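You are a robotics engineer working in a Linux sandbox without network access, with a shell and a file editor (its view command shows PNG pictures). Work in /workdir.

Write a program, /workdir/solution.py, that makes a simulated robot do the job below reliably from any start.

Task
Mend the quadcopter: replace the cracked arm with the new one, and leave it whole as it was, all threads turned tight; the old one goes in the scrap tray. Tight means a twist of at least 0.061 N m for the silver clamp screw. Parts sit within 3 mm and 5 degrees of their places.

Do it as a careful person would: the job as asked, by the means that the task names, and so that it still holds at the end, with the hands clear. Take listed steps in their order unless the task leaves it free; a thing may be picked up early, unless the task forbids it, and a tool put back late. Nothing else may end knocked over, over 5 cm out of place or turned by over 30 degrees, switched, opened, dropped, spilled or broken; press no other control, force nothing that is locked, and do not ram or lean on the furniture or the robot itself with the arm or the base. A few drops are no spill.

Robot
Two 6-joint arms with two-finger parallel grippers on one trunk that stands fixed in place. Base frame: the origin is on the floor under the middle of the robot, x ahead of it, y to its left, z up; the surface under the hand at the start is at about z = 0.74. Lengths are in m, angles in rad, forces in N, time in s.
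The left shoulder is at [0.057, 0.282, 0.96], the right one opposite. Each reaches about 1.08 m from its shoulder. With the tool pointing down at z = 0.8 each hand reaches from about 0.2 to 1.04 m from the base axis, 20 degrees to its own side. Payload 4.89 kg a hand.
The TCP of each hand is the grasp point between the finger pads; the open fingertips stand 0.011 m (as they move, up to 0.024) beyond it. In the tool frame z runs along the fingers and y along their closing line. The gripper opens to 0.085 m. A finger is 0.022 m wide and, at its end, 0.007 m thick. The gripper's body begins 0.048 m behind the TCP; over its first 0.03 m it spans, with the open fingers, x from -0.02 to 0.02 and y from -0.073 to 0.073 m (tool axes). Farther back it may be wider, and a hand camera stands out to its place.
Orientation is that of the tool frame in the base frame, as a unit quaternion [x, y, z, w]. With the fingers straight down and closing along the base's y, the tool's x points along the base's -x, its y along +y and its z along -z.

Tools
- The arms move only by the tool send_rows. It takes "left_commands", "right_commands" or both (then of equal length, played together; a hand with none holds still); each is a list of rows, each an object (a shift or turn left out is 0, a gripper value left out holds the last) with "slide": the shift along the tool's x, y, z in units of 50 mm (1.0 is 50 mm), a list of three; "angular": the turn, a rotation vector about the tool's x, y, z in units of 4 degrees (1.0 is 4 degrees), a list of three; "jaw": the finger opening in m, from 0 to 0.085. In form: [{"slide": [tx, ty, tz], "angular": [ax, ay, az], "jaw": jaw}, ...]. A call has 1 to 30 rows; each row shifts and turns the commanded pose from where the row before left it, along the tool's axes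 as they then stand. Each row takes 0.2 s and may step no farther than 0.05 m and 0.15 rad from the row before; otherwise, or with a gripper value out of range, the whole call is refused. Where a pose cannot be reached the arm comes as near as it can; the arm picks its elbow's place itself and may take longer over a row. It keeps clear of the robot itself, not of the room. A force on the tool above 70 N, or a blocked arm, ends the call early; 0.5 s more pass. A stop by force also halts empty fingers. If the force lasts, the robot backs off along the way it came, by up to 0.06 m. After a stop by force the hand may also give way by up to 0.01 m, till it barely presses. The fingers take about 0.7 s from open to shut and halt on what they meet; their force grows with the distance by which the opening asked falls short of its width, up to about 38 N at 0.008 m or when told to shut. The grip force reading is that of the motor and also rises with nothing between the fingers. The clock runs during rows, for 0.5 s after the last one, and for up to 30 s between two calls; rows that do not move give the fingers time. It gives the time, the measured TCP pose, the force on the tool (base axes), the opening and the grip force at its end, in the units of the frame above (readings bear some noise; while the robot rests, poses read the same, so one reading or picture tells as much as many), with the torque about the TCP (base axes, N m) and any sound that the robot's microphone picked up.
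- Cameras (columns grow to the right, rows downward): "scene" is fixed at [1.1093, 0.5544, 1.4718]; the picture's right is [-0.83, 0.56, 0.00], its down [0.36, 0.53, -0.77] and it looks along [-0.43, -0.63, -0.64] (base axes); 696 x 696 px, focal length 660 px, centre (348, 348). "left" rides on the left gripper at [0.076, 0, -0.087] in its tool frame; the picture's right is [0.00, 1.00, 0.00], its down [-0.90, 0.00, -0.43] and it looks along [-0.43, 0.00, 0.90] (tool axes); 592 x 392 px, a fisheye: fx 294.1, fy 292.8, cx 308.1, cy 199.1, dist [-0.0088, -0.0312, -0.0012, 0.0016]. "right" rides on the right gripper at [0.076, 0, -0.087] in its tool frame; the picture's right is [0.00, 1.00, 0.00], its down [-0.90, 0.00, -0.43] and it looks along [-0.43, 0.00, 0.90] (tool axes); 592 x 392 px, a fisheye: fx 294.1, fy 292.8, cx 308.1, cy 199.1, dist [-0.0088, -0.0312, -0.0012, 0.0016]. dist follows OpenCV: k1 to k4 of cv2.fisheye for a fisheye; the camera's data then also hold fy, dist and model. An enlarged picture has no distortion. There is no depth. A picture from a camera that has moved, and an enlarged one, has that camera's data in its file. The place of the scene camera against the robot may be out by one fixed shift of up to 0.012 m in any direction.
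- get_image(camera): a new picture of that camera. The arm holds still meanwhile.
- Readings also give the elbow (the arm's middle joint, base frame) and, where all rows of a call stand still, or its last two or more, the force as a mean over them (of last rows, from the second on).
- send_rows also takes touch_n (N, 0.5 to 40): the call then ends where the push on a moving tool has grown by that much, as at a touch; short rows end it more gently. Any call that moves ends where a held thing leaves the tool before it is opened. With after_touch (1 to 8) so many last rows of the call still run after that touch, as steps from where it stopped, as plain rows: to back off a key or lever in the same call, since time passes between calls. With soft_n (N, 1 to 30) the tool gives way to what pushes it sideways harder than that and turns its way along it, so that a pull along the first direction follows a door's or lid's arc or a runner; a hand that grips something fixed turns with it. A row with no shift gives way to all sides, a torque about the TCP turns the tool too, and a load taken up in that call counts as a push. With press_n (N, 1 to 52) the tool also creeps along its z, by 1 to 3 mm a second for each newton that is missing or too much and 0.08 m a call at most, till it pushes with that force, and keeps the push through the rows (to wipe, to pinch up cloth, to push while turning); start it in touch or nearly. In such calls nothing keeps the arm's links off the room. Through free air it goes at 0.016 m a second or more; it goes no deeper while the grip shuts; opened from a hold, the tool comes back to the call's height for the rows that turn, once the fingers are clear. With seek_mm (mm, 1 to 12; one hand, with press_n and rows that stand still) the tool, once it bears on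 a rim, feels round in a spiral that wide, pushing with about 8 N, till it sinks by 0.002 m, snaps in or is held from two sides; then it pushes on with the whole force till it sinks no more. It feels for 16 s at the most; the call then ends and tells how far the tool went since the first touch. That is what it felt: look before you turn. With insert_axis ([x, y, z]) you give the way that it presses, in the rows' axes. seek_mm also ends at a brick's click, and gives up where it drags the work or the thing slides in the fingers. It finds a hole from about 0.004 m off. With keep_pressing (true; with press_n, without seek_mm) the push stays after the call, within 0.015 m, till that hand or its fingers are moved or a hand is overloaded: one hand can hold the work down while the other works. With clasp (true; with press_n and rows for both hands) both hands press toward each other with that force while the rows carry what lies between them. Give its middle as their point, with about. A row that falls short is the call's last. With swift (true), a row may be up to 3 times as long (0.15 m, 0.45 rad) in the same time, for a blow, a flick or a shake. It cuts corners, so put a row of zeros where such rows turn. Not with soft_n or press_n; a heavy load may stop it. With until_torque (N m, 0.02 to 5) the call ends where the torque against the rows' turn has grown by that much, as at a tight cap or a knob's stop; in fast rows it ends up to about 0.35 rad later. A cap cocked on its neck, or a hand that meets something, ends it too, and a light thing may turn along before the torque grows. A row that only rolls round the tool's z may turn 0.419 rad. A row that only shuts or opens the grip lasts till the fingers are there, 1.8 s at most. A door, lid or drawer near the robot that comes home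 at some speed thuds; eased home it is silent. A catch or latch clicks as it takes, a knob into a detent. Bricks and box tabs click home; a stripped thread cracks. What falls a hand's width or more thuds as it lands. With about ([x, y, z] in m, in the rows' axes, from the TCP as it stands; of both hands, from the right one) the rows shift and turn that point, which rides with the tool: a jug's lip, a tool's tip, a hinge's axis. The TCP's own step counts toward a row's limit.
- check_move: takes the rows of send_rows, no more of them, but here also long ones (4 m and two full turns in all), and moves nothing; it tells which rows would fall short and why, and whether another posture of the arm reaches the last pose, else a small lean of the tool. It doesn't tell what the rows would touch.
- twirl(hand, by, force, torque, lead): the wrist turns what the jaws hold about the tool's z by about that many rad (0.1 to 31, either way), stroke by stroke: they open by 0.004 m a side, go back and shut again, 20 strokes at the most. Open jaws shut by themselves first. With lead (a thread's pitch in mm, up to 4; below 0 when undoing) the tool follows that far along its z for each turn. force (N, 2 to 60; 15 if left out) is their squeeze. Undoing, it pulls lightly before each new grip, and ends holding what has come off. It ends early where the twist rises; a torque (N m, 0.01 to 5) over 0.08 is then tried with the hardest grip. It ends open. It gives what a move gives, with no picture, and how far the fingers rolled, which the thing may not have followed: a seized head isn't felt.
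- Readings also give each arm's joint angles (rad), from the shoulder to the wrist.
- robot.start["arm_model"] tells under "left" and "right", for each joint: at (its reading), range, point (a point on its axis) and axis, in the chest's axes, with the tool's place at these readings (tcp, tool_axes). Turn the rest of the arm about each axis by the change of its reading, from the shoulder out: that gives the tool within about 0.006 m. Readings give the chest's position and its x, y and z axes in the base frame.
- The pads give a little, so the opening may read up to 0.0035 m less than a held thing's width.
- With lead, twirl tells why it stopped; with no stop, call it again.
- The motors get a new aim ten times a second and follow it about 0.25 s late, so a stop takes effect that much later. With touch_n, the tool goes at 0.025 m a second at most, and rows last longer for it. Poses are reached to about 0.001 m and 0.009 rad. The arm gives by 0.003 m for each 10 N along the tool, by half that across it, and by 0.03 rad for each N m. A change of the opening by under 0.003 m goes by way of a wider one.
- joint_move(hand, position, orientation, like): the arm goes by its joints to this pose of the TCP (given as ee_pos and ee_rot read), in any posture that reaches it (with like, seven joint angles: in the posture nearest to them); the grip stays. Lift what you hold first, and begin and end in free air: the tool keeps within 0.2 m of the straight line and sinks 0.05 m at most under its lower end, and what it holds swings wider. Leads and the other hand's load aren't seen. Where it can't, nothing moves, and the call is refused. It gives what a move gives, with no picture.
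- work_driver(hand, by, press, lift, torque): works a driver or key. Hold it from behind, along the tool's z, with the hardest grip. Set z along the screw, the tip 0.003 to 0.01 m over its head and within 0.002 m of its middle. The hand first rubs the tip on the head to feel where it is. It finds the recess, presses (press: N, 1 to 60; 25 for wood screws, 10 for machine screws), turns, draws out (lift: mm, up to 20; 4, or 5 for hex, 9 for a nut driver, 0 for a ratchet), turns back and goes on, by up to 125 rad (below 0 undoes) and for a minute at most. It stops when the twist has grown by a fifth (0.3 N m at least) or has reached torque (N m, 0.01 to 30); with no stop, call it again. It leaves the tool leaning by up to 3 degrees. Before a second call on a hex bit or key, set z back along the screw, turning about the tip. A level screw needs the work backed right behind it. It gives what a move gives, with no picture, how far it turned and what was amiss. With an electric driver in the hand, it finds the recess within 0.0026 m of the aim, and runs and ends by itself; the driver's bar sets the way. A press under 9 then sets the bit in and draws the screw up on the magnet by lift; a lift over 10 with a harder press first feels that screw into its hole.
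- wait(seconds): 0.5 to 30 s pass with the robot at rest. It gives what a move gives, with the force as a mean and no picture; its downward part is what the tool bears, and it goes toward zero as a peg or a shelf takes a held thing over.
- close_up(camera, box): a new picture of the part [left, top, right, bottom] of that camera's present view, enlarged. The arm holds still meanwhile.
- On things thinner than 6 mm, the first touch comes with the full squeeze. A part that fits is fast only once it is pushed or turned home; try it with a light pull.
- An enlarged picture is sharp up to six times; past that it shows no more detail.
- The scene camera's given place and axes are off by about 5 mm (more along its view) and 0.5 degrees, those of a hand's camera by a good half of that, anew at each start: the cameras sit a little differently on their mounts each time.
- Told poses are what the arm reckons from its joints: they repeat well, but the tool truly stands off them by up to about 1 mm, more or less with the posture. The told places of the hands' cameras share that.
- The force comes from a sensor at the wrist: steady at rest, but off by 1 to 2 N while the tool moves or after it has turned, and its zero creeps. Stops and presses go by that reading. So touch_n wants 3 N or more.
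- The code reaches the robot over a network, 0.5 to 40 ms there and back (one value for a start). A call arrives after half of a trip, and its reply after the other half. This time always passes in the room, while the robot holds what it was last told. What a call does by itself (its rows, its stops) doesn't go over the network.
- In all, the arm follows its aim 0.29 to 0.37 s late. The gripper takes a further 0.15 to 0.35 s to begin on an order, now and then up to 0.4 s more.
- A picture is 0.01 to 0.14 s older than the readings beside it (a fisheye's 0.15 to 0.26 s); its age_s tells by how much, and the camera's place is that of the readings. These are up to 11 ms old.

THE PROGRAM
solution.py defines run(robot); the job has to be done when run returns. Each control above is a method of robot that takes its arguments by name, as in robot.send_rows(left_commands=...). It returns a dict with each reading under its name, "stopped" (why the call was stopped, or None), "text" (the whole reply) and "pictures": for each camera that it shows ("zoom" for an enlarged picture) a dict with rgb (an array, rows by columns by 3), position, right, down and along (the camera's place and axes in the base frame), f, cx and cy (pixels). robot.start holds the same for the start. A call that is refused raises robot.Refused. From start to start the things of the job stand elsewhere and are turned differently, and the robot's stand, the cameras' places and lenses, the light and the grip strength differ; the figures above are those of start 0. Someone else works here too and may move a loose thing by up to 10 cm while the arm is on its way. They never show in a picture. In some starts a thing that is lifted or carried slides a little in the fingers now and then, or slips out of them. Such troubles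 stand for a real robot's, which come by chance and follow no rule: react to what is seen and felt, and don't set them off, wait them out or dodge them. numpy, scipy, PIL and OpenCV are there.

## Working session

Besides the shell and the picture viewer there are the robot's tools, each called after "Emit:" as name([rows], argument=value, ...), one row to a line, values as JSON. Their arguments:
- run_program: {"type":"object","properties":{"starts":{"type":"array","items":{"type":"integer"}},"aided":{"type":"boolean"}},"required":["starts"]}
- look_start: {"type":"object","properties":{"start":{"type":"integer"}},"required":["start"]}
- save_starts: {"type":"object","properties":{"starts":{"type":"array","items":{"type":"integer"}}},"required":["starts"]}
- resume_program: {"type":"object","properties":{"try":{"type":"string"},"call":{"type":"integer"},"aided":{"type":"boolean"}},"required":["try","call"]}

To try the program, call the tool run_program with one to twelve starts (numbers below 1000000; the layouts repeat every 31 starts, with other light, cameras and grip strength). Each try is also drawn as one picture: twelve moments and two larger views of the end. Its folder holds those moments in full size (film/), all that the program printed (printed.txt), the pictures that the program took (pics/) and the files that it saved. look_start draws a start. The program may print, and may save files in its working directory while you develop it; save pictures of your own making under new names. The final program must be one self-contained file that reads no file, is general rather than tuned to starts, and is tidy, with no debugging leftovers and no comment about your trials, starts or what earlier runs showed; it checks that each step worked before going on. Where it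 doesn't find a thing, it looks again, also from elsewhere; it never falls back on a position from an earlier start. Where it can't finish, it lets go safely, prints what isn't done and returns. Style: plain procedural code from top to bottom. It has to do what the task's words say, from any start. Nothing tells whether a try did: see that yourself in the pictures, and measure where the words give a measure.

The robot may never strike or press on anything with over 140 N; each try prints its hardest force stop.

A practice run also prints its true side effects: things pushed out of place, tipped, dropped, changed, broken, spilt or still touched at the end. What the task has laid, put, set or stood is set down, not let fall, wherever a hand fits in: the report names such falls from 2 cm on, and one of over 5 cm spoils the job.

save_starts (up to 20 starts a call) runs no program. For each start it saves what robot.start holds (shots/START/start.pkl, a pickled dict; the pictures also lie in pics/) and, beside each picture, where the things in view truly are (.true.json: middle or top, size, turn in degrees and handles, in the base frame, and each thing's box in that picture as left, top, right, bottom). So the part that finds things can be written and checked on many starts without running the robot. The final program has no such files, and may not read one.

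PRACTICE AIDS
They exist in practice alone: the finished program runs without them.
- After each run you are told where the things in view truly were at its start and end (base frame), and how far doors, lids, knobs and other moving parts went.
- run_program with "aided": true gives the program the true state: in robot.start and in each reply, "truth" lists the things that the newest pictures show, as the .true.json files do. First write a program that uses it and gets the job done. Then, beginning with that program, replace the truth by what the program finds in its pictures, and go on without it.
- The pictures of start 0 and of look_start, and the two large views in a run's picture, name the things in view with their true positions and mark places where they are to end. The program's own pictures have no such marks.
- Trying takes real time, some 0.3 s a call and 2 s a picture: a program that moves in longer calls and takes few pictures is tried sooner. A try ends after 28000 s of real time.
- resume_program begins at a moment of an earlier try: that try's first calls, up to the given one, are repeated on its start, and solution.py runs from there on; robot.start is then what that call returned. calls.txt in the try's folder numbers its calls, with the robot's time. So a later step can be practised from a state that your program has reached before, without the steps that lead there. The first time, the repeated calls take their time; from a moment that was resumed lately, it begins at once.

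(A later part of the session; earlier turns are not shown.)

```bash
cd /workdir; md5sum solution.py dev/final_026.py; wc -l src/*.py; cat src/c_job.py
```

```text
7a27eff1fbd6bb1fe0634a4003e4ef7d  solution.py
7a27eff1fbd6bb1fe0634a4003e4ef7d  dev/final_026.py
   338 src/a_vision.py
   244 src/b_motion.py
   616 src/c_job.py
  1198 src/final.py
  2396 total


# ---------------------------------------------------------------- the quadcopter

HEAD_TOP = 16 * MM
PART_WIDTH = 16 * MM


def stow_hand(bot, hand):
    working, bot.hand = bot.hand, hand
    move(bot, shift(0.35, 0.55 if hand == "left" else -0.55, bot.table + SURVEY_HEIGHT))
    bot.hand = working


def suits(hand, seat):
    roll, spare, _ = posture(hand, raised(seat, 0.06))
    return abs(roll) < WRIST_LIMIT and spare > 0.012


def calibrate_camera(bot):
    """Looks at the clamp from all round to learn how the camera sits on its mount."""
    views = []
    marks = spots([-21, 21], [10], 11)
    for roll, ahead, height in ((0, 0.02, 0.12), (0, 0, 0.06), (2.1, 0, 0.06), (-2.1, 0, 0.06), (-2.8, 0.07, 0.07)):
        move(bot, reachable(bot, rolled_to(bot, raised(bot.seat, height), roll) @ shift(ahead)), jaw=0.06)
        picture = zoom(bot, bot.seat, SCREWED_CLAMP, 0.02)
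        guesses = [raised(bot.seat, z) for z in (-0.006, 0, 0.006)]
        pose, share = best_fit(picture, SCREWED_CLAMP, guesses, 0.014, 0.03, rise=0.01)
        if share > 0.5:
            views.append((picture, project(picture, carry(pose, marks))))
    if len(views) < 4:
        return False

    def unpack(values):
        return (nudge(np.eye(4), values[:6] * np.repeat([0.003, 0.005], 3)),
                bot.seat @ shift(*values[6:9] * 0.01) @ turn(z=values[9] * 0.1))

    def errors(values):
        mount, seat = unpack(values)
        misses = [(project(dict(picture, pose=picture["pose"] @ mount), carry(seat, marks)) - pixels) / picture["f"]
                  for picture, pixels in views]
        return np.r_[np.ravel(misses) / 0.001, values]

    solution = least_squares(errors, np.zeros(10))
    if np.abs(solution.fun[:-10]).max() > 6:
        return False
    mount, bot.seat = unpack(solution.x)
    bot.mount = bot.mount @ mount
    return True


def feel_height(bot):
    """Touches a screw's head, since pictures alone mix up the height of the camera and of the work."""
    head = reachable(bot, bot.seat @ shift(SCREWS[0] * MM, 0, HEAD_TOP + FINGERTIP))
    move(bot, raised(head, 0.016), jaw=0.003)
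    if not lower(bot, raised(head, -0.014)):
        return False
    error = hand_pose(bot)[2, 3] - head[2, 3]
    camera = hand_pose(bot) @ bot.camera
    bot.mount = bot.mount @ between(camera, raised(camera, error))
    bot.seat = raised(bot.seat, error)
    bot.table = bot.seat[2, 3] - SEAT_HEIGHT
    rise(bot, 0.02)
    return True


def find_cracked_arm(bot):
    stow_hand(bot, "right")
    for _ in range(3):
        bot.seat = None
        bot.seat, _ = locate(bot, "quadcopter")
        if bot.hand == "left" and not suits("left", bot.seat) and suits("right", bot.seat):
            stow_hand(bot, "left")
            bot.hand, bot.mount = "right", np.eye(4)
        elif calibrate_camera(bot) and feel_height(bot):
            return
    raise RuntimeError("the clamp could not be measured")


def measure_seat(bot, shape):
    """Measures the seat anew, as the quadcopter has some play on its board. Tells whether it was seen."""
    seat, share = measure(bot, shape, bot.seat, 0.004, 0.04)
    if share < 0.45:
        move(bot, reachable(bot, bot.seat @ shift(0.09, 0, 0.09)), step=0.02)
        seat, share = measure(bot, shape, bot.seat, 0.02, 0.25)
    if share < 0.45:
        return False
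    bot.seat = at_height(seat, bot.seat[2, 3])
    return True


def look_at_clamp(bot):
    travel_near(bot, reachable(bot, bot.seat @ shift(0.03, 0, 0.065)))
    if not measure_seat(bot, np.vstack([RAILS, CLAMP])):
        raise RuntimeError("the clamp is no longer in its place")


def travel_near(bot, goal, jaw=None):
    """Goes straight to a pose close by, else over the top."""
    (move if distance(hand_pose(bot), goal) < 0.08 else travel)(bot, goal, jaw=jaw)


# ---------------------------------------------------------------- the screws

HEAD_WIDTH = 7.7 * MM
HEAD_OPENING = 13.5 * MM
STROKE = 5.7
LEAD = 0.8 * MM / (2 * np.pi)
TIGHT = 0.075


def straddle(bot, x):
    """Puts the open fingertips on either side of a screw's head. Gives that pose."""
    for _ in range(3):
        look_at_clamp(bot)
        head = rolled_to(bot, bot.seat @ shift(x * MM, 0, HEAD_TOP - 4 * MM + FINGERTIP), 0)
        arrive(bot, raised(head, 0.018), jaw=HEAD_OPENING)
        lower(bot, head)
        if hand_pose(bot)[2, 3] - head[2, 3] < 2 * MM:
            return head
        rise(bot, 0.02)
    raise RuntimeError("the fingers do not get round a screw's head")


def stroke(bot, head, start, angle, pace=0.41, **options):
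    """Takes the head with the wrist rolled to start and turns it, following its thread."""
    send(bot, [{"jaw": HEAD_OPENING}] + roll_rows(start - wrist_roll(bot, hand_pose(bot))))
    climb = LEAD * angle
    rows = line_rows(hand_pose(bot), raised(head, max(0, -climb)) @ turn(z=start)) + [{"jaw": 0.0}]
    if options:
        send(bot, rows)
        rows = []
    half = roll_rows(angle / 2, pace)
    follow = line_rows(head, raised(head, climb))
    return send(bot, rows + (half + follow if angle > 0 else follow + half) + half, **options)


def leave_screw(bot):
    set_jaw(bot, HEAD_OPENING)
    rise(bot, 0.02)


def undo_screw(bot, x, strokes):
    head = straddle(bot, x)
    for _ in range(strokes + 4):
        stroke(bot, head, -STROKE / 2, STROKE)
        if grips(bot, HEAD_WIDTH):
            strokes -= 1
            head = raised(head, 0.3 * MM)
            if strokes <= 0 and lifts_freely(bot, 4 * MM, 1.8):
                rise(bot, -3 * MM)
                leave_screw(bot)
                return
    raise RuntimeError("a screw does not come free")


def feels_tight(bot, head):
    """Tries the twist in short strokes, allowing for how the sensor drifts as the wrist rolls."""
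    idle = []
    for angle in (-0.8, 0.7):
        send(bot, [{"jaw": HEAD_OPENING}] + roll_rows(angle - wrist_roll(bot, hand_pose(bot))))
        idle.append(reading(bot, "ft_torque")[2])
    drift = (idle[0] - idle[1]) / 1.5
    limit = float(TIGHT + max(0.6 * drift, 0.1 * drift))
    return any(stroke(bot, head, start, -0.7, 0.09, until_torque=limit) and grips(bot, HEAD_WIDTH)
               for start in (0.7, 0.35, 0.0))


def drive_screw(bot, x, strokes):
    """Turns a screw in until the fingertips slip on its head. Tells whether it then feels tight."""
    head = straddle(bot, x)
    for _ in range(strokes):
        stroke(bot, head, STROKE / 2, -STROKE)
    tight = feels_tight(bot, head)
    leave_screw(bot)
    return tight


def head_is_down(bot, x):
    """Looks at a head from the side, where one that stood high would seem to be off its hole."""
    move(bot, raised(hand_pose(bot), 0.008), jaw=0.06, step=0.001)
    picture = zoom(bot, bot.seat, CLAMP)
    clamp, _ = fit(picture, CLAMP, bot.seat, 0.004, 0.04)
    head, share = fit(picture, HEADS[x], clamp, 0.004, 0)
    return share > 0.4 and distance(head, clamp) < 1 * MM


def undo_screws(bot, strokes=5):
    for x in SCREWS:
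        undo_screw(bot, x, strokes)


def tighten_screws(bot):
    tight = [any(drive_screw(bot, x, strokes) and head_is_down(bot, x) for strokes in (6, 3, 3)) for x in SCREWS[::-1]]
    if not all(tight):
        raise RuntimeError(f"{tight.count(False)} of the screws did not prove tight")


# ---------------------------------------------------------------- handling parts

def front(bot, side=0.0):
    """A place on the table in front of the seat."""
    return rolled_to(bot, bot.seat @ shift(0.2, side, -SEAT_HEIGHT), 0)


def crosswise(bot, pose):
    return min(pose @ turn(z=np.pi / 2), pose @ turn(z=-np.pi / 2), key=lambda at: abs(wrist_roll(bot, at)))


def take(bot, grip, width, room=5 * MM):
    """Comes in along the fingers and shuts them if they get there. Tells whether they hold that width."""
    arrive(bot, grip @ shift(z=0.032), jaw=width + room)
    lower(bot, grip)
    if distance(hand_pose(bot), grip) < 5 * MM:
        set_jaw(bot, 0.0)
    return grips(bot, width)


def set_down(bot, pose):
    """Lowers what is held until it touches, at about that pose of the hand."""
    if not lower(bot, raised(pose, -0.02)) and holds(bot):
        raise RuntimeError("there is nothing to set the part down on")


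def release(bot, by=0.04):
    if holds(bot):
        bot.near = hand_pose(bot)
    set_jaw(bot, min(0.085, float(reading(bot, "width")) + 0.01))
    rise(bot, by)


def swing_upright(bot, lying, upright, point, side, width):
    """Takes a part that lies on its side at a point of it, with the hand aslant, and stands it upright."""
    aslant = shift(*np.array(point) * [MM, side * MM, MM]) @ turn(x=-0.96 * side) @ turn(z=np.pi / 2 * side)
    grip, down = (pose @ aslant @ shift(z=FINGERTIP) for pose in (lying, upright))
    move(bot, raised(grip @ shift(z=0.04), 0.05), jaw=width + 0.014)
    if take(bot, grip, width, 0.014):
        rise(bot, 0.03, step=0.008)
        send(bot, line_rows(hand_pose(bot), raised(down, 0.025), 0.008) + REST)
        if holds(bot):
            set_down(bot, down)
    release(bot, 0.06)


def in_hand(bot, shape, held, slants=(0.0,)):
    """Measures how a held part sits in the hand; None if it isn't there."""
    if not grips(bot, PART_WIDTH):
        return None
    hand = hand_pose(bot)
    picture = zoom(bot, hand @ held, shape)
    pads = hand @ shift(z=4 * MM - FINGERTIP)
    guesses = [pads @ turn(y=slant) @ between(pads, hand @ held) for slant in slants]
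    pose, share = best_fit(picture, shape, guesses, 0.008, 0.02, rise=0.002, pitch=0.05)
    return between(hand, pose) if share > 0.5 else None


def lower_onto_pin(bot, held):
    """Lowers a held part onto the seat, feeling round a little if it catches. Gives the gap that is left."""
    home = bot.seat @ np.linalg.inv(held)
    for x, y in ((0, 0), (0.6, 0), (-0.6, 0), (0, 0.6), (0, -0.6), (0, 0)):
        aim = home @ shift(x * MM, y * MM)
        arrive(bot, raised(aim, 0.016), step=0.008)
        lower(bot, raised(aim, -0.004), force=5)
        gap = hand_pose(bot)[2, 3] - home[2, 3]
        if gap < 2 * MM or not grips(bot, PART_WIDTH):
            break
    return gap


def is_seated(bot, shape):
    measure_seat(bot, FILLED_SEAT)
    pose, share = measure(bot, shape, bot.seat, 0.004, 0.1, rise=0.003, pitch=0.01)
    off = between(bot.seat, pose)
    return share > 0.5 and np.linalg.norm(off[:3, 3]) < 2.5 * MM and np.linalg.norm(rotvec(off)) < 0.06


# ---------------------------------------------------------------- the clamp

CLAMP_GRIP = shift(z=4 * MM + FINGERTIP)
CLAMP_LENGTH = 42 * MM


def carry_clamp(bot, goal):
    """Carries the clamp to over a pose, just high enough for its screws. Tells whether it is still held."""
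    height = (raised(bot.seat, 0.025) @ CLAMP_GRIP)[2, 3]
    for pose, step in ((hand_pose(bot), 0.006), (reachable(bot, goal), 0.012)):
        if holds(bot):
            move(bot, at_height(pose, height), step=step)
    return holds(bot)


def park_clamp(bot, goal):
    if carry_clamp(bot, goal):
        set_down(bot, reachable(bot, goal))
    release(bot)


def move_by_ends(bot, clamp, place):
    """Brings a loose clamp to a place, for which the fingers need no room beside it. Gives where it is then."""
    grip = crosswise(bot, clamp @ shift(y=-7.5 * MM * np.sign(between(clamp, bot.seat)[1, 3])) @ CLAMP_GRIP)
    move(bot, raised(grip, 0.06))
    if take(bot, grip, CLAMP_LENGTH):
        park_clamp(bot, place @ between(clamp, grip))
        return place
    release(bot)
    return clamp


def take_clamp(bot, clamp):
    """Tells whether the fingers got the clamp across its middle. If they found no room, moves it to where there is."""
    if take(bot, reachable(bot, clamp @ CLAMP_GRIP), PART_WIDTH):
        return True
    release(bot)
    if distance(clamp, bot.seat) > 0.015:
        move_by_ends(bot, clamp, bot.spot)
    return False


def head_side(picture, clamp):
    """The side of a tipped clamp with the screws' heads, which shine in stripes along them and have no ribs."""
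    def stripes(y, *across):
        points = spots(np.r_[-17:-8.9:0.5, 9:17.1:0.5], y + np.linspace(-1.5, 1.5, 13), 10)[::2]
        pixels, beside = (project(picture, carry(pose, points)) for pose in (clamp, clamp @ shift(*across)))
        return contrast(picture, pixels[None], beside - pixels, np.zeros_like(points)).mean()

    return np.sign(max(np.r_[-22:-7, 8:23], key=lambda y: stripes(y, 0.3 * MM, 0) - stripes(y, 0, 0.3 * MM)))


def stand_clamp_up(bot, clamp, heads):
    """Brings a tipped clamp to a free place or, if it lies there, stands it up. Gives where it is then."""
    place = front(bot, 0.12 * bot.free_side)
    place = rolled_to(bot, place, 2.9 * round(wrist_roll(bot, bot.seat) / np.pi))
    if distance(clamp, place) > 0.04:
        return move_by_ends(bot, clamp, place)
    lying = clamp @ shift(0, -5.5 * MM * heads, 8 * MM) @ turn(x=-np.pi / 2 * heads)
    swing_upright(bot, lying, place, (0, -0.7, 10), -heads, CLAMP_LENGTH)
    return place


def find_clamp(bot, clamp):
    """Measures the clamp where it should be, else looks for it. Keeps its ends the same way round."""
    enough = 0.6
    for _ in range(8):
        clamp = clamp if between(bot.seat, clamp)[0, 0] > 0 else clamp @ turn(z=np.pi)
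        travel_near(bot, reachable(bot, at_height(clamp @ shift(0.03), bot.table + 0.095)))
        picture = zoom(bot, clamp, CLAMP)
        guesses = [at_height(clamp, bot.table + z) for z in (0, BOARD_HEIGHT, SEAT_HEIGHT, SEAT_HEIGHT + 0.008)]
        upright, share = best_fit(picture, CLAMP, guesses, 0.01, 0.2, rise=0.003)
        tipped, tipped_share = best_fit(picture, TIPPED_CLAMP, guesses[:2], 0.01, 0.2, rise=0.001)
        if tipped_share > max(share, 0.6):
            clamp, enough = stand_clamp_up(bot, tipped, head_side(picture, tipped)), 0.6
        elif share > enough:
            return upright
        else:
            clamp, enough = locate(bot, "clamp", bot.near)[0], 0.3
    raise RuntimeError("the clamp does not stand upright")


def set_clamp_aside(bot):
    """Stands the clamp, with its screws in it, on the freer side of the arm."""
    def spot(side):
        return bot.seat @ shift(0, 0.07 * side, BOARD_HEIGHT - SEAT_HEIGHT)

    move(bot, reachable(bot, bot.seat @ shift(0.04, 0, 0.1)))
    picture, room = snap(bot), spots(range(-30, 31, 10), [0, 10, 20, 30], 0)
    bot.free_side = min((-1, 1), key=lambda side: coverage(picture, "dark", carry(spot(side), room)))
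    bot.spot = spot(bot.free_side)
    look_at_clamp(bot)
    clamp = bot.seat
    for _ in range(5):
        if take_clamp(bot, clamp) and (distance(clamp, bot.seat) > 0.01 or lifts_freely(bot, 8 * MM, 3.5)):
            park_clamp(bot, bot.spot @ CLAMP_GRIP)
            clamp = bot.spot
        elif holds(bot):
            release(bot)
            undo_screws(bot, 1)
        clamp = find_clamp(bot, clamp)
        if distance(clamp, bot.spot) < 0.025:
            return
    raise RuntimeError("the clamp could not be set aside")


def put_clamp_back(bot):
    clamp = bot.spot
    for _ in range(6):
        clamp = find_clamp(bot, clamp)
        if take_clamp(bot, clamp) and carry_clamp(bot, bot.seat):
            held = in_hand(bot, CLAMP, np.linalg.inv(CLAMP_GRIP))
            if held is None:
                park_clamp(bot, bot.spot @ CLAMP_GRIP)
                continue
            lower_onto_pin(bot, held)
            clamp = bot.seat
        release(bot)
        travel_near(bot, reachable(bot, bot.seat @ shift(0.03, 0, 0.065)))
        if is_seated(bot, CLAMP):
            return
    raise RuntimeError("the clamp does not sit on the arm")


# ---------------------------------------------------------------- the arms

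ARM_GRIP_HEIGHT = FINGERTIP - 10 * MM
ARM_LYING = shift(-41 * MM, 0, 8.6 * MM) @ turn(y=-0.105)
ARM_ENDS = np.array([[-25, 0, -6], [90, 0, -18], [90, 0, 34], [90, 14, 0], [90, -14, 0]]) * MM
MOTOR_WIDTH = 28 * MM
OVER_SEAT = 0.046
OVER_MOTORS = 0.07


def arm_grips(bot, picture, arm, lie):
    """Poses and openings of the hand for a loose arm: across its plate where there is room, else at an end."""
    def crowding(x):
        beside = carry(arm, spots(range(x - 12, x + 13, 4), [12, 16, 20], 0))
        wider = carry(arm, spots(range(x - 18, x + 19, 6), [20, 28, 36], 0))
        beside[:, 2], wider[:, 2] = bot.table + 0.012, bot.table + 0.03
        return (coverage(picture, "wood", beside) + coverage(picture, "green", beside)
                + coverage(picture, "red", wider) + abs(x - 45) / 1000)

    def across(x):
        return shift(x * MM, 0, ARM_GRIP_HEIGHT), 0.028 if lie.angle else 0.024

    first = min((36, 45, 51, 57), key=crowding)
    motor = shift(*carry(arm_rolled(lie.angle), np.array([0.09, 0, 0.014])) + (FINGERTIP - 0.008) * UP)
    motor = between(arm, crosswise(bot, arm @ motor))
    return [across(first), across(57 if first < 50 else 36), (motor, MOTOR_WIDTH + 0.014), across(-10)]


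def look_at_arm(bot, arm, lie):
    travel(bot, reachable(bot, arm @ shift(0.08, 0, 0.1)), jaw=0.024)
    picture = zoom(bot, arm, lie.shape)
    return (picture, *best_fit(picture, lie.shape, both_ways(arm, lie), 0.01, 0.08, **lie.play))


def pick_arm(bot, arm, lie):
    """Picks up a loose arm. Gives how it sits in the hand, or None if the fingers did not get it."""
    bot.near = arm
    picture, arm, share = look_at_arm(bot, arm, lie)
    if share * likeness(picture, lie.look, arm) < 0.02:
        return None
    for along, opening in arm_grips(bot, picture, arm, lie):
        move(bot, reachable(bot, arm @ along) @ shift(z=0.075), jaw=opening)
        move(bot, reachable(bot, arm @ along) @ shift(z=0.04), step=0.02, touch_n=8)
        arm, share = measure(bot, lie.shape, arm, 0.005, 0.04, **lie.play)
        if share < (0.15 if lie.angle else 0.35):
            break
        grip = reachable(bot, arm @ along)
        arrive(bot, grip @ shift(z=0.036))
        if lower(bot, grip):
            rise(bot, 0.5 * MM)
        if between(grip, hand_pose(bot))[2, 3] < 6 * MM:
            set_jaw(bot, 0.0)
            held = between(hand_pose(bot), arm)
            bot.load = carry(held @ arm_rolled(lie.angle), ARM_ENDS)
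            if holds(bot) and lifts_freely(bot, 8 * MM, 4.5):
                rise(bot, 0.02 if between(bot.seat, grip)[0, 3] > 0.03 else 0.07, step=0.006)
                return held
            release(bot)
            break
        move(bot, grip @ shift(z=0.075), step=0.02)
    return None


def clearance(bot, pose):
    """How high the held arm's lowest end is over the table at a pose of the hand."""
    return carry(pose, bot.load)[:, 2].min() - bot.table


def carry_arm(bot, goal, height):
    """Carries the held arm to over a pose, turning it in front of the quadcopter. Tells whether it is still held."""
    start, ahead = hand_pose(bot), front(bot)[:3, 3]
    for pose in (start, shift(*ahead - start[:3, 3]) @ start, shift(*ahead - goal[:3, 3]) @ goal, goal):
        for _ in range(3):
            pose = reachable(bot, raised(pose, height - clearance(bot, pose)))
        if holds(bot):
            move(bot, pose, step=0.03)
    return holds(bot)


def lay_down(bot, place, held, height):
    down = reachable(bot, place @ np.linalg.inv(held))
    if carry_arm(bot, down, height):
        set_down(bot, down)
        release(bot)


def lift_cracked_arm(bot):
    along = shift(45 * MM, 0, ARM_GRIP_HEIGHT)
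    for _ in range(3):
        travel_near(bot, raised(bot.seat @ along, 0.045))
        measure_seat(bot, FILLED_SEAT)
        if take(bot, bot.seat @ along, PART_WIDTH, 0.01) and all(lifts_freely(bot, 9 * MM, 3.5) for _ in range(2)):
            bot.load = carry(np.linalg.inv(along), ARM_ENDS)
            return np.linalg.inv(along)
        release(bot)
    raise RuntimeError("the cracked arm does not come out")


def find_tray(bot, near):
    tray, _ = locate(bot, "scrap tray", near)
    return min(tray, tray @ turn(z=np.pi), key=lambda pose: abs(wrist_roll(bot, pose)))


def tray_is_at(bot, tray):
    """Whether the tray shows just inside where its rim should be, where the hand does not hide that."""
    ahead = carry(between(hand_pose(bot), tray), TRAY[:, :3])[:, 0]
    rim = TRAY[np.argsort(np.abs(ahead + 0.03))[:30], None]
    inside = np.array([carry(tray, rim[..., :3] - inset * MM * rim[..., 3:6]) for inset in range(0, 21, 4)])
    return coverage(snap(bot), "red", inside).max(0).mean() > 0.7


def lay_in_tray(bot, tray, held):
    """Lays the held arm in the tray, or out of the way if the tray is not seen and felt to be under it."""
    down = reachable(bot, raised(tray, 4 * MM) @ ARM_LYING @ np.linalg.inv(held))
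    if carry_arm(bot, down, OVER_MOTORS) and tray_is_at(bot, tray):
        set_down(bot, down)
        if clearance(bot, hand_pose(bot)) < 0.02:
            release(bot, 0.06)
    if holds(bot):
        lay_down(bot, front(bot, -0.11 * np.sign(between(bot.seat, tray)[1, 3])) @ ARM_LYING, held, OVER_MOTORS)


def lies_in(tray, arm):
    return np.all(np.abs(carry(between(tray, arm), ARM_ENDS[:2])[:, :2]) < [0.094, 0.046])


def scrap_cracked_arm(bot):
    tray = find_tray(bot, None)
    held = lift_cracked_arm(bot)
    for _ in range(10):
        if holds(bot):
            lay_in_tray(bot, tray, held)
        tray = find_tray(bot, tray)
        seen = sightings(bot, bot.lens, WAYS["cracked arm"], tray[:3, 3], 0.15)
        arm, lie = seen[0] if seen and lies_in(tray, seen[0][0]) else locate(bot, "cracked arm", bot.near)
        if lies_in(tray, arm):
            bot.filled_tray = tray
            return
        held = pick_arm(bot, arm, lie)
    raise RuntimeError("the cracked arm does not lie in the tray")


def stand_arm_up(bot, arm, lie):
    """Takes an arm that lies on its side by the motor and swings it onto its foot."""
    _, arm, share = look_at_arm(bot, arm, lie)
    if share > 0.3:
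        lying = arm @ arm_rolled(lie.angle)
        swing_upright(bot, lying, front(bot) @ ARM_LYING, (90, -4, 13), np.sign(lie.angle), MOTOR_WIDTH)


def seat_new_arm(bot, held):
    """Puts the held arm in the seat, if the fingers are clear of its root. Tells whether it sits there."""
    held = shift(held[0, 3], 0, held[2, 3]) @ turn(y=rotvec(held)[1])
    waiting = reachable(bot, bot.seat @ shift(0.05, 0, 0.028) @ np.linalg.inv(held))
    if held[0, 3] > -0.033 or not carry_arm(bot, waiting, OVER_SEAT):
        return False
    move(bot, waiting)
    measure_seat(bot, EMPTY_SEAT)
    held = in_hand(bot, ARM_ROOT, held, (0.0, -0.15, 0.15))
    if held is None or held[0, 3] > -0.033 or abs(rotvec(held)[1]) > 0.2:
        return False
    blocked = move(bot, raised(bot.seat, 0.022) @ np.linalg.inv(held), step=0.012, touch_n=6)
    if blocked or lower_onto_pin(bot, held) > 2 * MM:
        return False
    release(bot)
    return is_seated(bot, ARM)


def fit_new_arm(bot):
    bot.near = aside = front(bot) @ ARM_LYING
    for _ in range(12):
        arm, lie = locate(bot, "new arm", bot.near)
        if 0 < abs(lie.angle) < 2 and distance(arm, aside) < 0.05 and abs(wrist_roll(bot, arm)) < 0.5:
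            stand_arm_up(bot, arm, lie)
            continue
        held = pick_arm(bot, arm, lie)
        if grips(bot, PART_WIDTH) and abs(lie.angle) < 1 and seat_new_arm(bot, held):
            return
        if holds(bot):
            upside_down = abs(lie.angle) > 2 and reading(bot, "width") > 0.012
            lay_down(bot, aside @ turn(x=0.7 * upside_down), held, OVER_SEAT)
    raise RuntimeError("the new arm does not sit in its place")


# ---------------------------------------------------------------- the job

def let_go(bot):
    """Sets down whatever is held, opens the fingers and lifts the hand clear."""
    if holds(bot):
        lower(bot, at_height(hand_pose(bot), bot.table + FINGERTIP))
        set_jaw(bot, min(0.085, float(reading(bot, "width")) + 0.007))
    rise(bot, max(0.0, bot.table + 0.2 - hand_pose(bot)[2, 3]), step=0.03)


def run(robot):
    bot = SimpleNamespace(robot=robot, now=robot.start, hand="left", mount=np.eye(4), table=0.74,
                          seat=None, spot=None, free_side=None, load=None, near=None, filled_tray=None)
    steps = [("find the cracked arm", find_cracked_arm),
             ("undo the screws", undo_screws),
             ("take off the clamp", set_clamp_aside),
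             ("lay the cracked arm in the tray", scrap_cracked_arm),
             ("fit the new arm", fit_new_arm),
             ("put the clamp back", put_clamp_back),
             ("tighten the screws", tighten_screws)]
    for index, (_, step) in enumerate(steps):
        try:
            step(bot)
        except Exception as trouble:
            print(f"Stopped, as {trouble}. Not done: {', '.join(name for name, _ in steps[index:])}.")
            break
    else:
        print("The new arm is fitted, both screws are tight and the cracked arm lies in the tray.")
    try:
        let_go(bot)
    except (RuntimeError, robot.Refused) as trouble:
        print(f"The hand is not clear, as {trouble}.")
```

```bash
cd /workdir; cat src/b_motion.py
```

```text
# ---------------------------------------------------------------- moving
# A hand's pose has its origin at the TCP, z up the fingers and x pointing away from its camera.

TOOL = np.diag([-1.0, 1.0, -1.0, 1.0])
FINGERTIP = 24 * MM
WRIST_LIMIT = 3.0
LEAN_LIMIT = 0.8
CLEAR_HEIGHT = 0.125
SURVEY_HEIGHT = 0.33
REST = [{"slide": [0, 0, 0]}] * 2


def reading(bot, name):
    return np.array(bot.now[f"{bot.hand}_{name}"])


def hand_pose(bot):
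    return shift(*reading(bot, "ee_pos")) @ turn(*Rotation.from_quat(reading(bot, "ee_rot")).as_rotvec()) @ TOOL


def posture(hand, pose):
    """How far the wrist is rolled at a pose of the hand, the reach to spare and the elbow's axis."""
    side = 1 if hand == "left" else -1
    wrist = pose[:3, 3] + 0.242 * pose[:3, 2] - [0.06, 0.42 * side, 0.96]
    bearing = np.arctan2(wrist[1], wrist[0]) + side * np.arcsin(min(1, 0.1333 / np.hypot(*wrist[:2])))
    axis = np.array([-np.sin(bearing), np.cos(bearing), 0])
    ahead = np.cross(axis, pose[:3, 2])
    span = np.linalg.norm(wrist - 0.0997 * ahead / np.linalg.norm(ahead) + side * 0.1333 * axis)
    return np.arctan2(axis @ pose[:3, 0], axis @ pose[:3, 1]), 0.8172 - span, axis


def wrist_roll(bot, pose):
    return posture(bot.hand, pose)[0]


def rolled_to(bot, pose, angle):
    return pose @ turn(z=angle - wrist_roll(bot, pose))


def reachable(bot, pose, pivot=None):
    """The pose, leaned about a point and rolled as little as the arm needs."""
    pivot = carry(pose, -FINGERTIP * UP) if pivot is None else pivot
    while pose[2, 2] > np.cos(LEAN_LIMIT):
        _, spare, axis = posture(bot.hand, pose)
        if spare > 0.012:
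            break
        pose = shift(*pivot) @ turn(*-np.radians(1) * axis) @ shift(*-pivot) @ pose
    return rolled_to(bot, pose, np.clip(wrist_roll(bot, pose), -WRIST_LIMIT, WRIST_LIMIT))


def roll_rows(angle, pace=0.41):
    count = int(np.ceil(abs(angle) / pace))
    return [{"angular": [0, 0, float(-angle / count / np.radians(4))]} for _ in range(count)]


def line_rows(start, goal, step=0.045):
    change = between(start, goal)
    angle = rotvec(change)
    count = int(np.ceil(max(1, np.linalg.norm(change[:3, 3]) / step, np.linalg.norm(angle) / 0.14)))
    return [{"slide": (carry(TOOL @ turn(*-angle * i / count), change[:3, 3]) / count / 0.05).tolist(),
             "angular": (carry(TOOL, angle) / count / np.radians(4)).tolist()} for i in range(count)]


def send(bot, rows, **options):
    """Plays rows. Tells whether they ended at a touch or a twist, and notes where a held thing was lost."""
    for first in range(0, len(rows), 30):
        bot.now = bot.robot.send_rows(**{f"{bot.hand}_commands": rows[first:first + 30]}, **options)
        why = bot.now["stopped"]
        if why and "left the tool" in why:
            bot.near = hand_pose(bot)
            break
        if why and "asked" in why:
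            return True
        if why:
            raise RuntimeError(f"the hand met something ({why})")
    return False


def move(bot, *goals, step=0.045, jaw=None, **options):
    rows, start = [], hand_pose(bot)
    for goal in goals:
        roll = wrist_roll(bot, goal) - wrist_roll(bot, start)
        if abs(roll) > 0.3:
            rows += roll_rows(roll)
            start = start @ turn(z=roll)
        rows += line_rows(start, goal, step)
        start = goal
    if jaw is not None:
        rows[0]["jaw"] = jaw
    touched = send(bot, rows + REST, **options)
    if bot.now["stopped"] and not touched:
        return move(bot, *goals, step=step, jaw=jaw, **options)
    return touched


def raised(pose, by):
    return shift(z=by) @ pose


def at_height(pose, height):
    return raised(pose, height - pose[2, 3])


def travel(bot, goal, jaw=None):
    """Moves to a pose over the top of the things on the table."""
    clear = bot.table + CLEAR_HEIGHT
    tops = [reachable(bot, at_height(pose, clear)) for pose in (hand_pose(bot), goal) if pose[2, 3] < clear]
    return move(bot, *tops, goal, jaw=jaw)


def arrive(bot, goal, step=0.02, jaw=None):
    """Moves straight to a pose and makes up for what the arm falls short."""
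    for _ in range(3):
        move(bot, goal, step=step, jaw=jaw)
        if distance(hand_pose(bot), goal) < 0.35 * MM:
            break


def lower(bot, goal, force=3):
    """Goes gently toward a pose. Tells whether it touched on the way."""
    return move(bot, goal, step=2.5 * MM, touch_n=force)


def rise(bot, by, step=0.015):
    return move(bot, reachable(bot, raised(hand_pose(bot), by)), step=step)


def set_jaw(bot, opening):
    send(bot, [{"jaw": opening}])


def holds(bot):
    return reading(bot, "finger_force") > 5 and reading(bot, "width") > 2 * MM


def grips(bot, width):
    return holds(bot) and abs(reading(bot, "width") - width) < 2 * MM


def lifts_freely(bot, by, pull):
    """Lifts what is held a little, and puts it back if the quadcopter hangs on it with that pull."""
    send(bot, 2 * REST)
    start, before = hand_pose(bot), reading(bot, "ft_force")[2]
    send(bot, line_rows(start, raised(start, by), 2 * MM) + 3 * REST)
    if before - reading(bot, "ft_force")[2] < pull:
        return True
    move(bot, start, step=2 * MM)
    return False


# ---------------------------------------------------------------- looking

def snap(bot):
    """The hand camera's whole picture."""
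    bot.lens = develop(bot.robot.get_image(camera=bot.hand)["pictures"][bot.hand], bot.mount)
    bot.camera = between(hand_pose(bot), bot.lens["pose"])
    return bot.lens


def zoom(bot, pose, shape, margin=0.015):
    """An enlarged picture from the hand camera of where a shape is expected."""
    low, high = shape[:, :3].min(0), shape[:, :3].max(0)
    middle = carry(pose, (low + high) / 2)
    lens = dict(bot.lens, pose=hand_pose(bot) @ bot.camera)
    limits = np.array(lens["log"].shape[1::-1])
    half = lens["f"] * (np.linalg.norm(high - low) / 2 + margin) / np.linalg.norm(middle - lens["pose"][:3, 3])
    half = int(np.clip(half, 48, limits.min() // 2))
    x, y = np.clip(project(lens, middle), half, limits - half).astype(int).tolist()
    reply = bot.robot.close_up(camera=bot.hand, box=[x - half, y - half, x + half, y + half])
    return develop(reply["pictures"]["zoom"], bot.mount)


def measure(bot, shape, guess, reach, swing, **play):
    return fit(zoom(bot, guess, shape, reach + 0.006), shape, guess, reach, swing, **play)


def survey(bot, place):
    """Takes a picture from high over a place on the table."""
    spot = np.array([place[0], place[1], bot.table])
    travel(bot, reachable(bot, rolled_to(bot, shift(*spot + SURVEY_HEIGHT * UP), 0), spot))
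    return snap(bot)


def known_colours(bot):
    """Where the quadcopter and the filled tray show the colours that loose parts are known by."""
    if bot.seat is None:
        return {}
    known = carry(bot.seat, four_times(spots(range(-50, 101, 15), [5], 0))[22:])
    if bot.filled_tray is not None:
        known = np.vstack([known, carry(bot.filled_tray, spots(range(-72, 73, 24), [0, 26], 15))])
    return {"red": known, "orange": known, "green": np.vstack([known, carry(bot.seat, spots([-20, -5, 10], [5], 0))])}


def sightings(bot, picture, ways, around, radius):
    """The poses and ways in which a thing may lie in a picture, the likeliest first."""
    found = []
    for lie in ways:
        pose = search(picture, lie.look, raised(lie.resting, bot.table), around, radius, known_colours(bot))
        if pose is not None and (lie.resting[2, 3] <= SEAT_HEIGHT or distance(pose, bot.seat) < 0.05):
            found.append((pose, lie))
    return sorted(found, key=lambda pair: -likeness(picture, pair[1].look, pair[0]))


def likely_places(bot, ways, near):
    """Where to look for a thing: where it was, where the scene camera sees it, then all over the table."""
    if near is not None:
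        yield near[:3, 3]
    for places in ([(0.5, 0.25), (0.5, 0.0)], [(0.5, -0.25), (0.75, -0.25)], [(0.8, 0.0), (0.8, 0.25)]):
        scene = develop(bot.robot.get_image(camera="scene")["pictures"]["scene"])
        yield from [pose[:3, 3] for pose, _ in sightings(bot, scene, ways, (0.65, 0.0), 0.55)[:1]]
        yield from places


def both_ways(pose, lie):
    """A pose and the one turned end for end about the thing's coloured mark, which looks much the same."""
    mark = lie.look[0][2].mean(0)
    return [pose, pose @ shift(*mark) @ turn(z=np.pi) @ shift(*-mark)]


def locate(bot, name, near=None):
    """Finds a thing by its colours from high up, and makes sure of it by its outline. Gives its pose and way."""
    best, best_score = None, 0.05
    for place in likely_places(bot, WAYS[name], near):
        for radius in (0.3, 0.2, 0.15):
            seen = sightings(bot, survey(bot, place), WAYS[name], place, radius)
            if not seen or np.linalg.norm(seen[0][0][:2, 3] - place[:2]) < 0.07:
                break
            place = seen[0][0][:3, 3]
        for guess, lie in seen[:3]:
            if likeness(bot.lens, lie.look, guess) < best_score:
                break
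            picture = zoom(bot, guess, lie.shape, 0.035)
            for start in both_ways(guess, lie):
                pose, share = fit(picture, lie.shape, start, 0.012, 0.15, **lie.play)
                score = share * likeness(bot.lens, lie.look, pose)
                if score > best_score:
                    best, best_score = (pose, lie), score
        if best_score > 0.2:
            break
    if best is None:
        raise RuntimeError(f"the {name} was not found")
    return best
```

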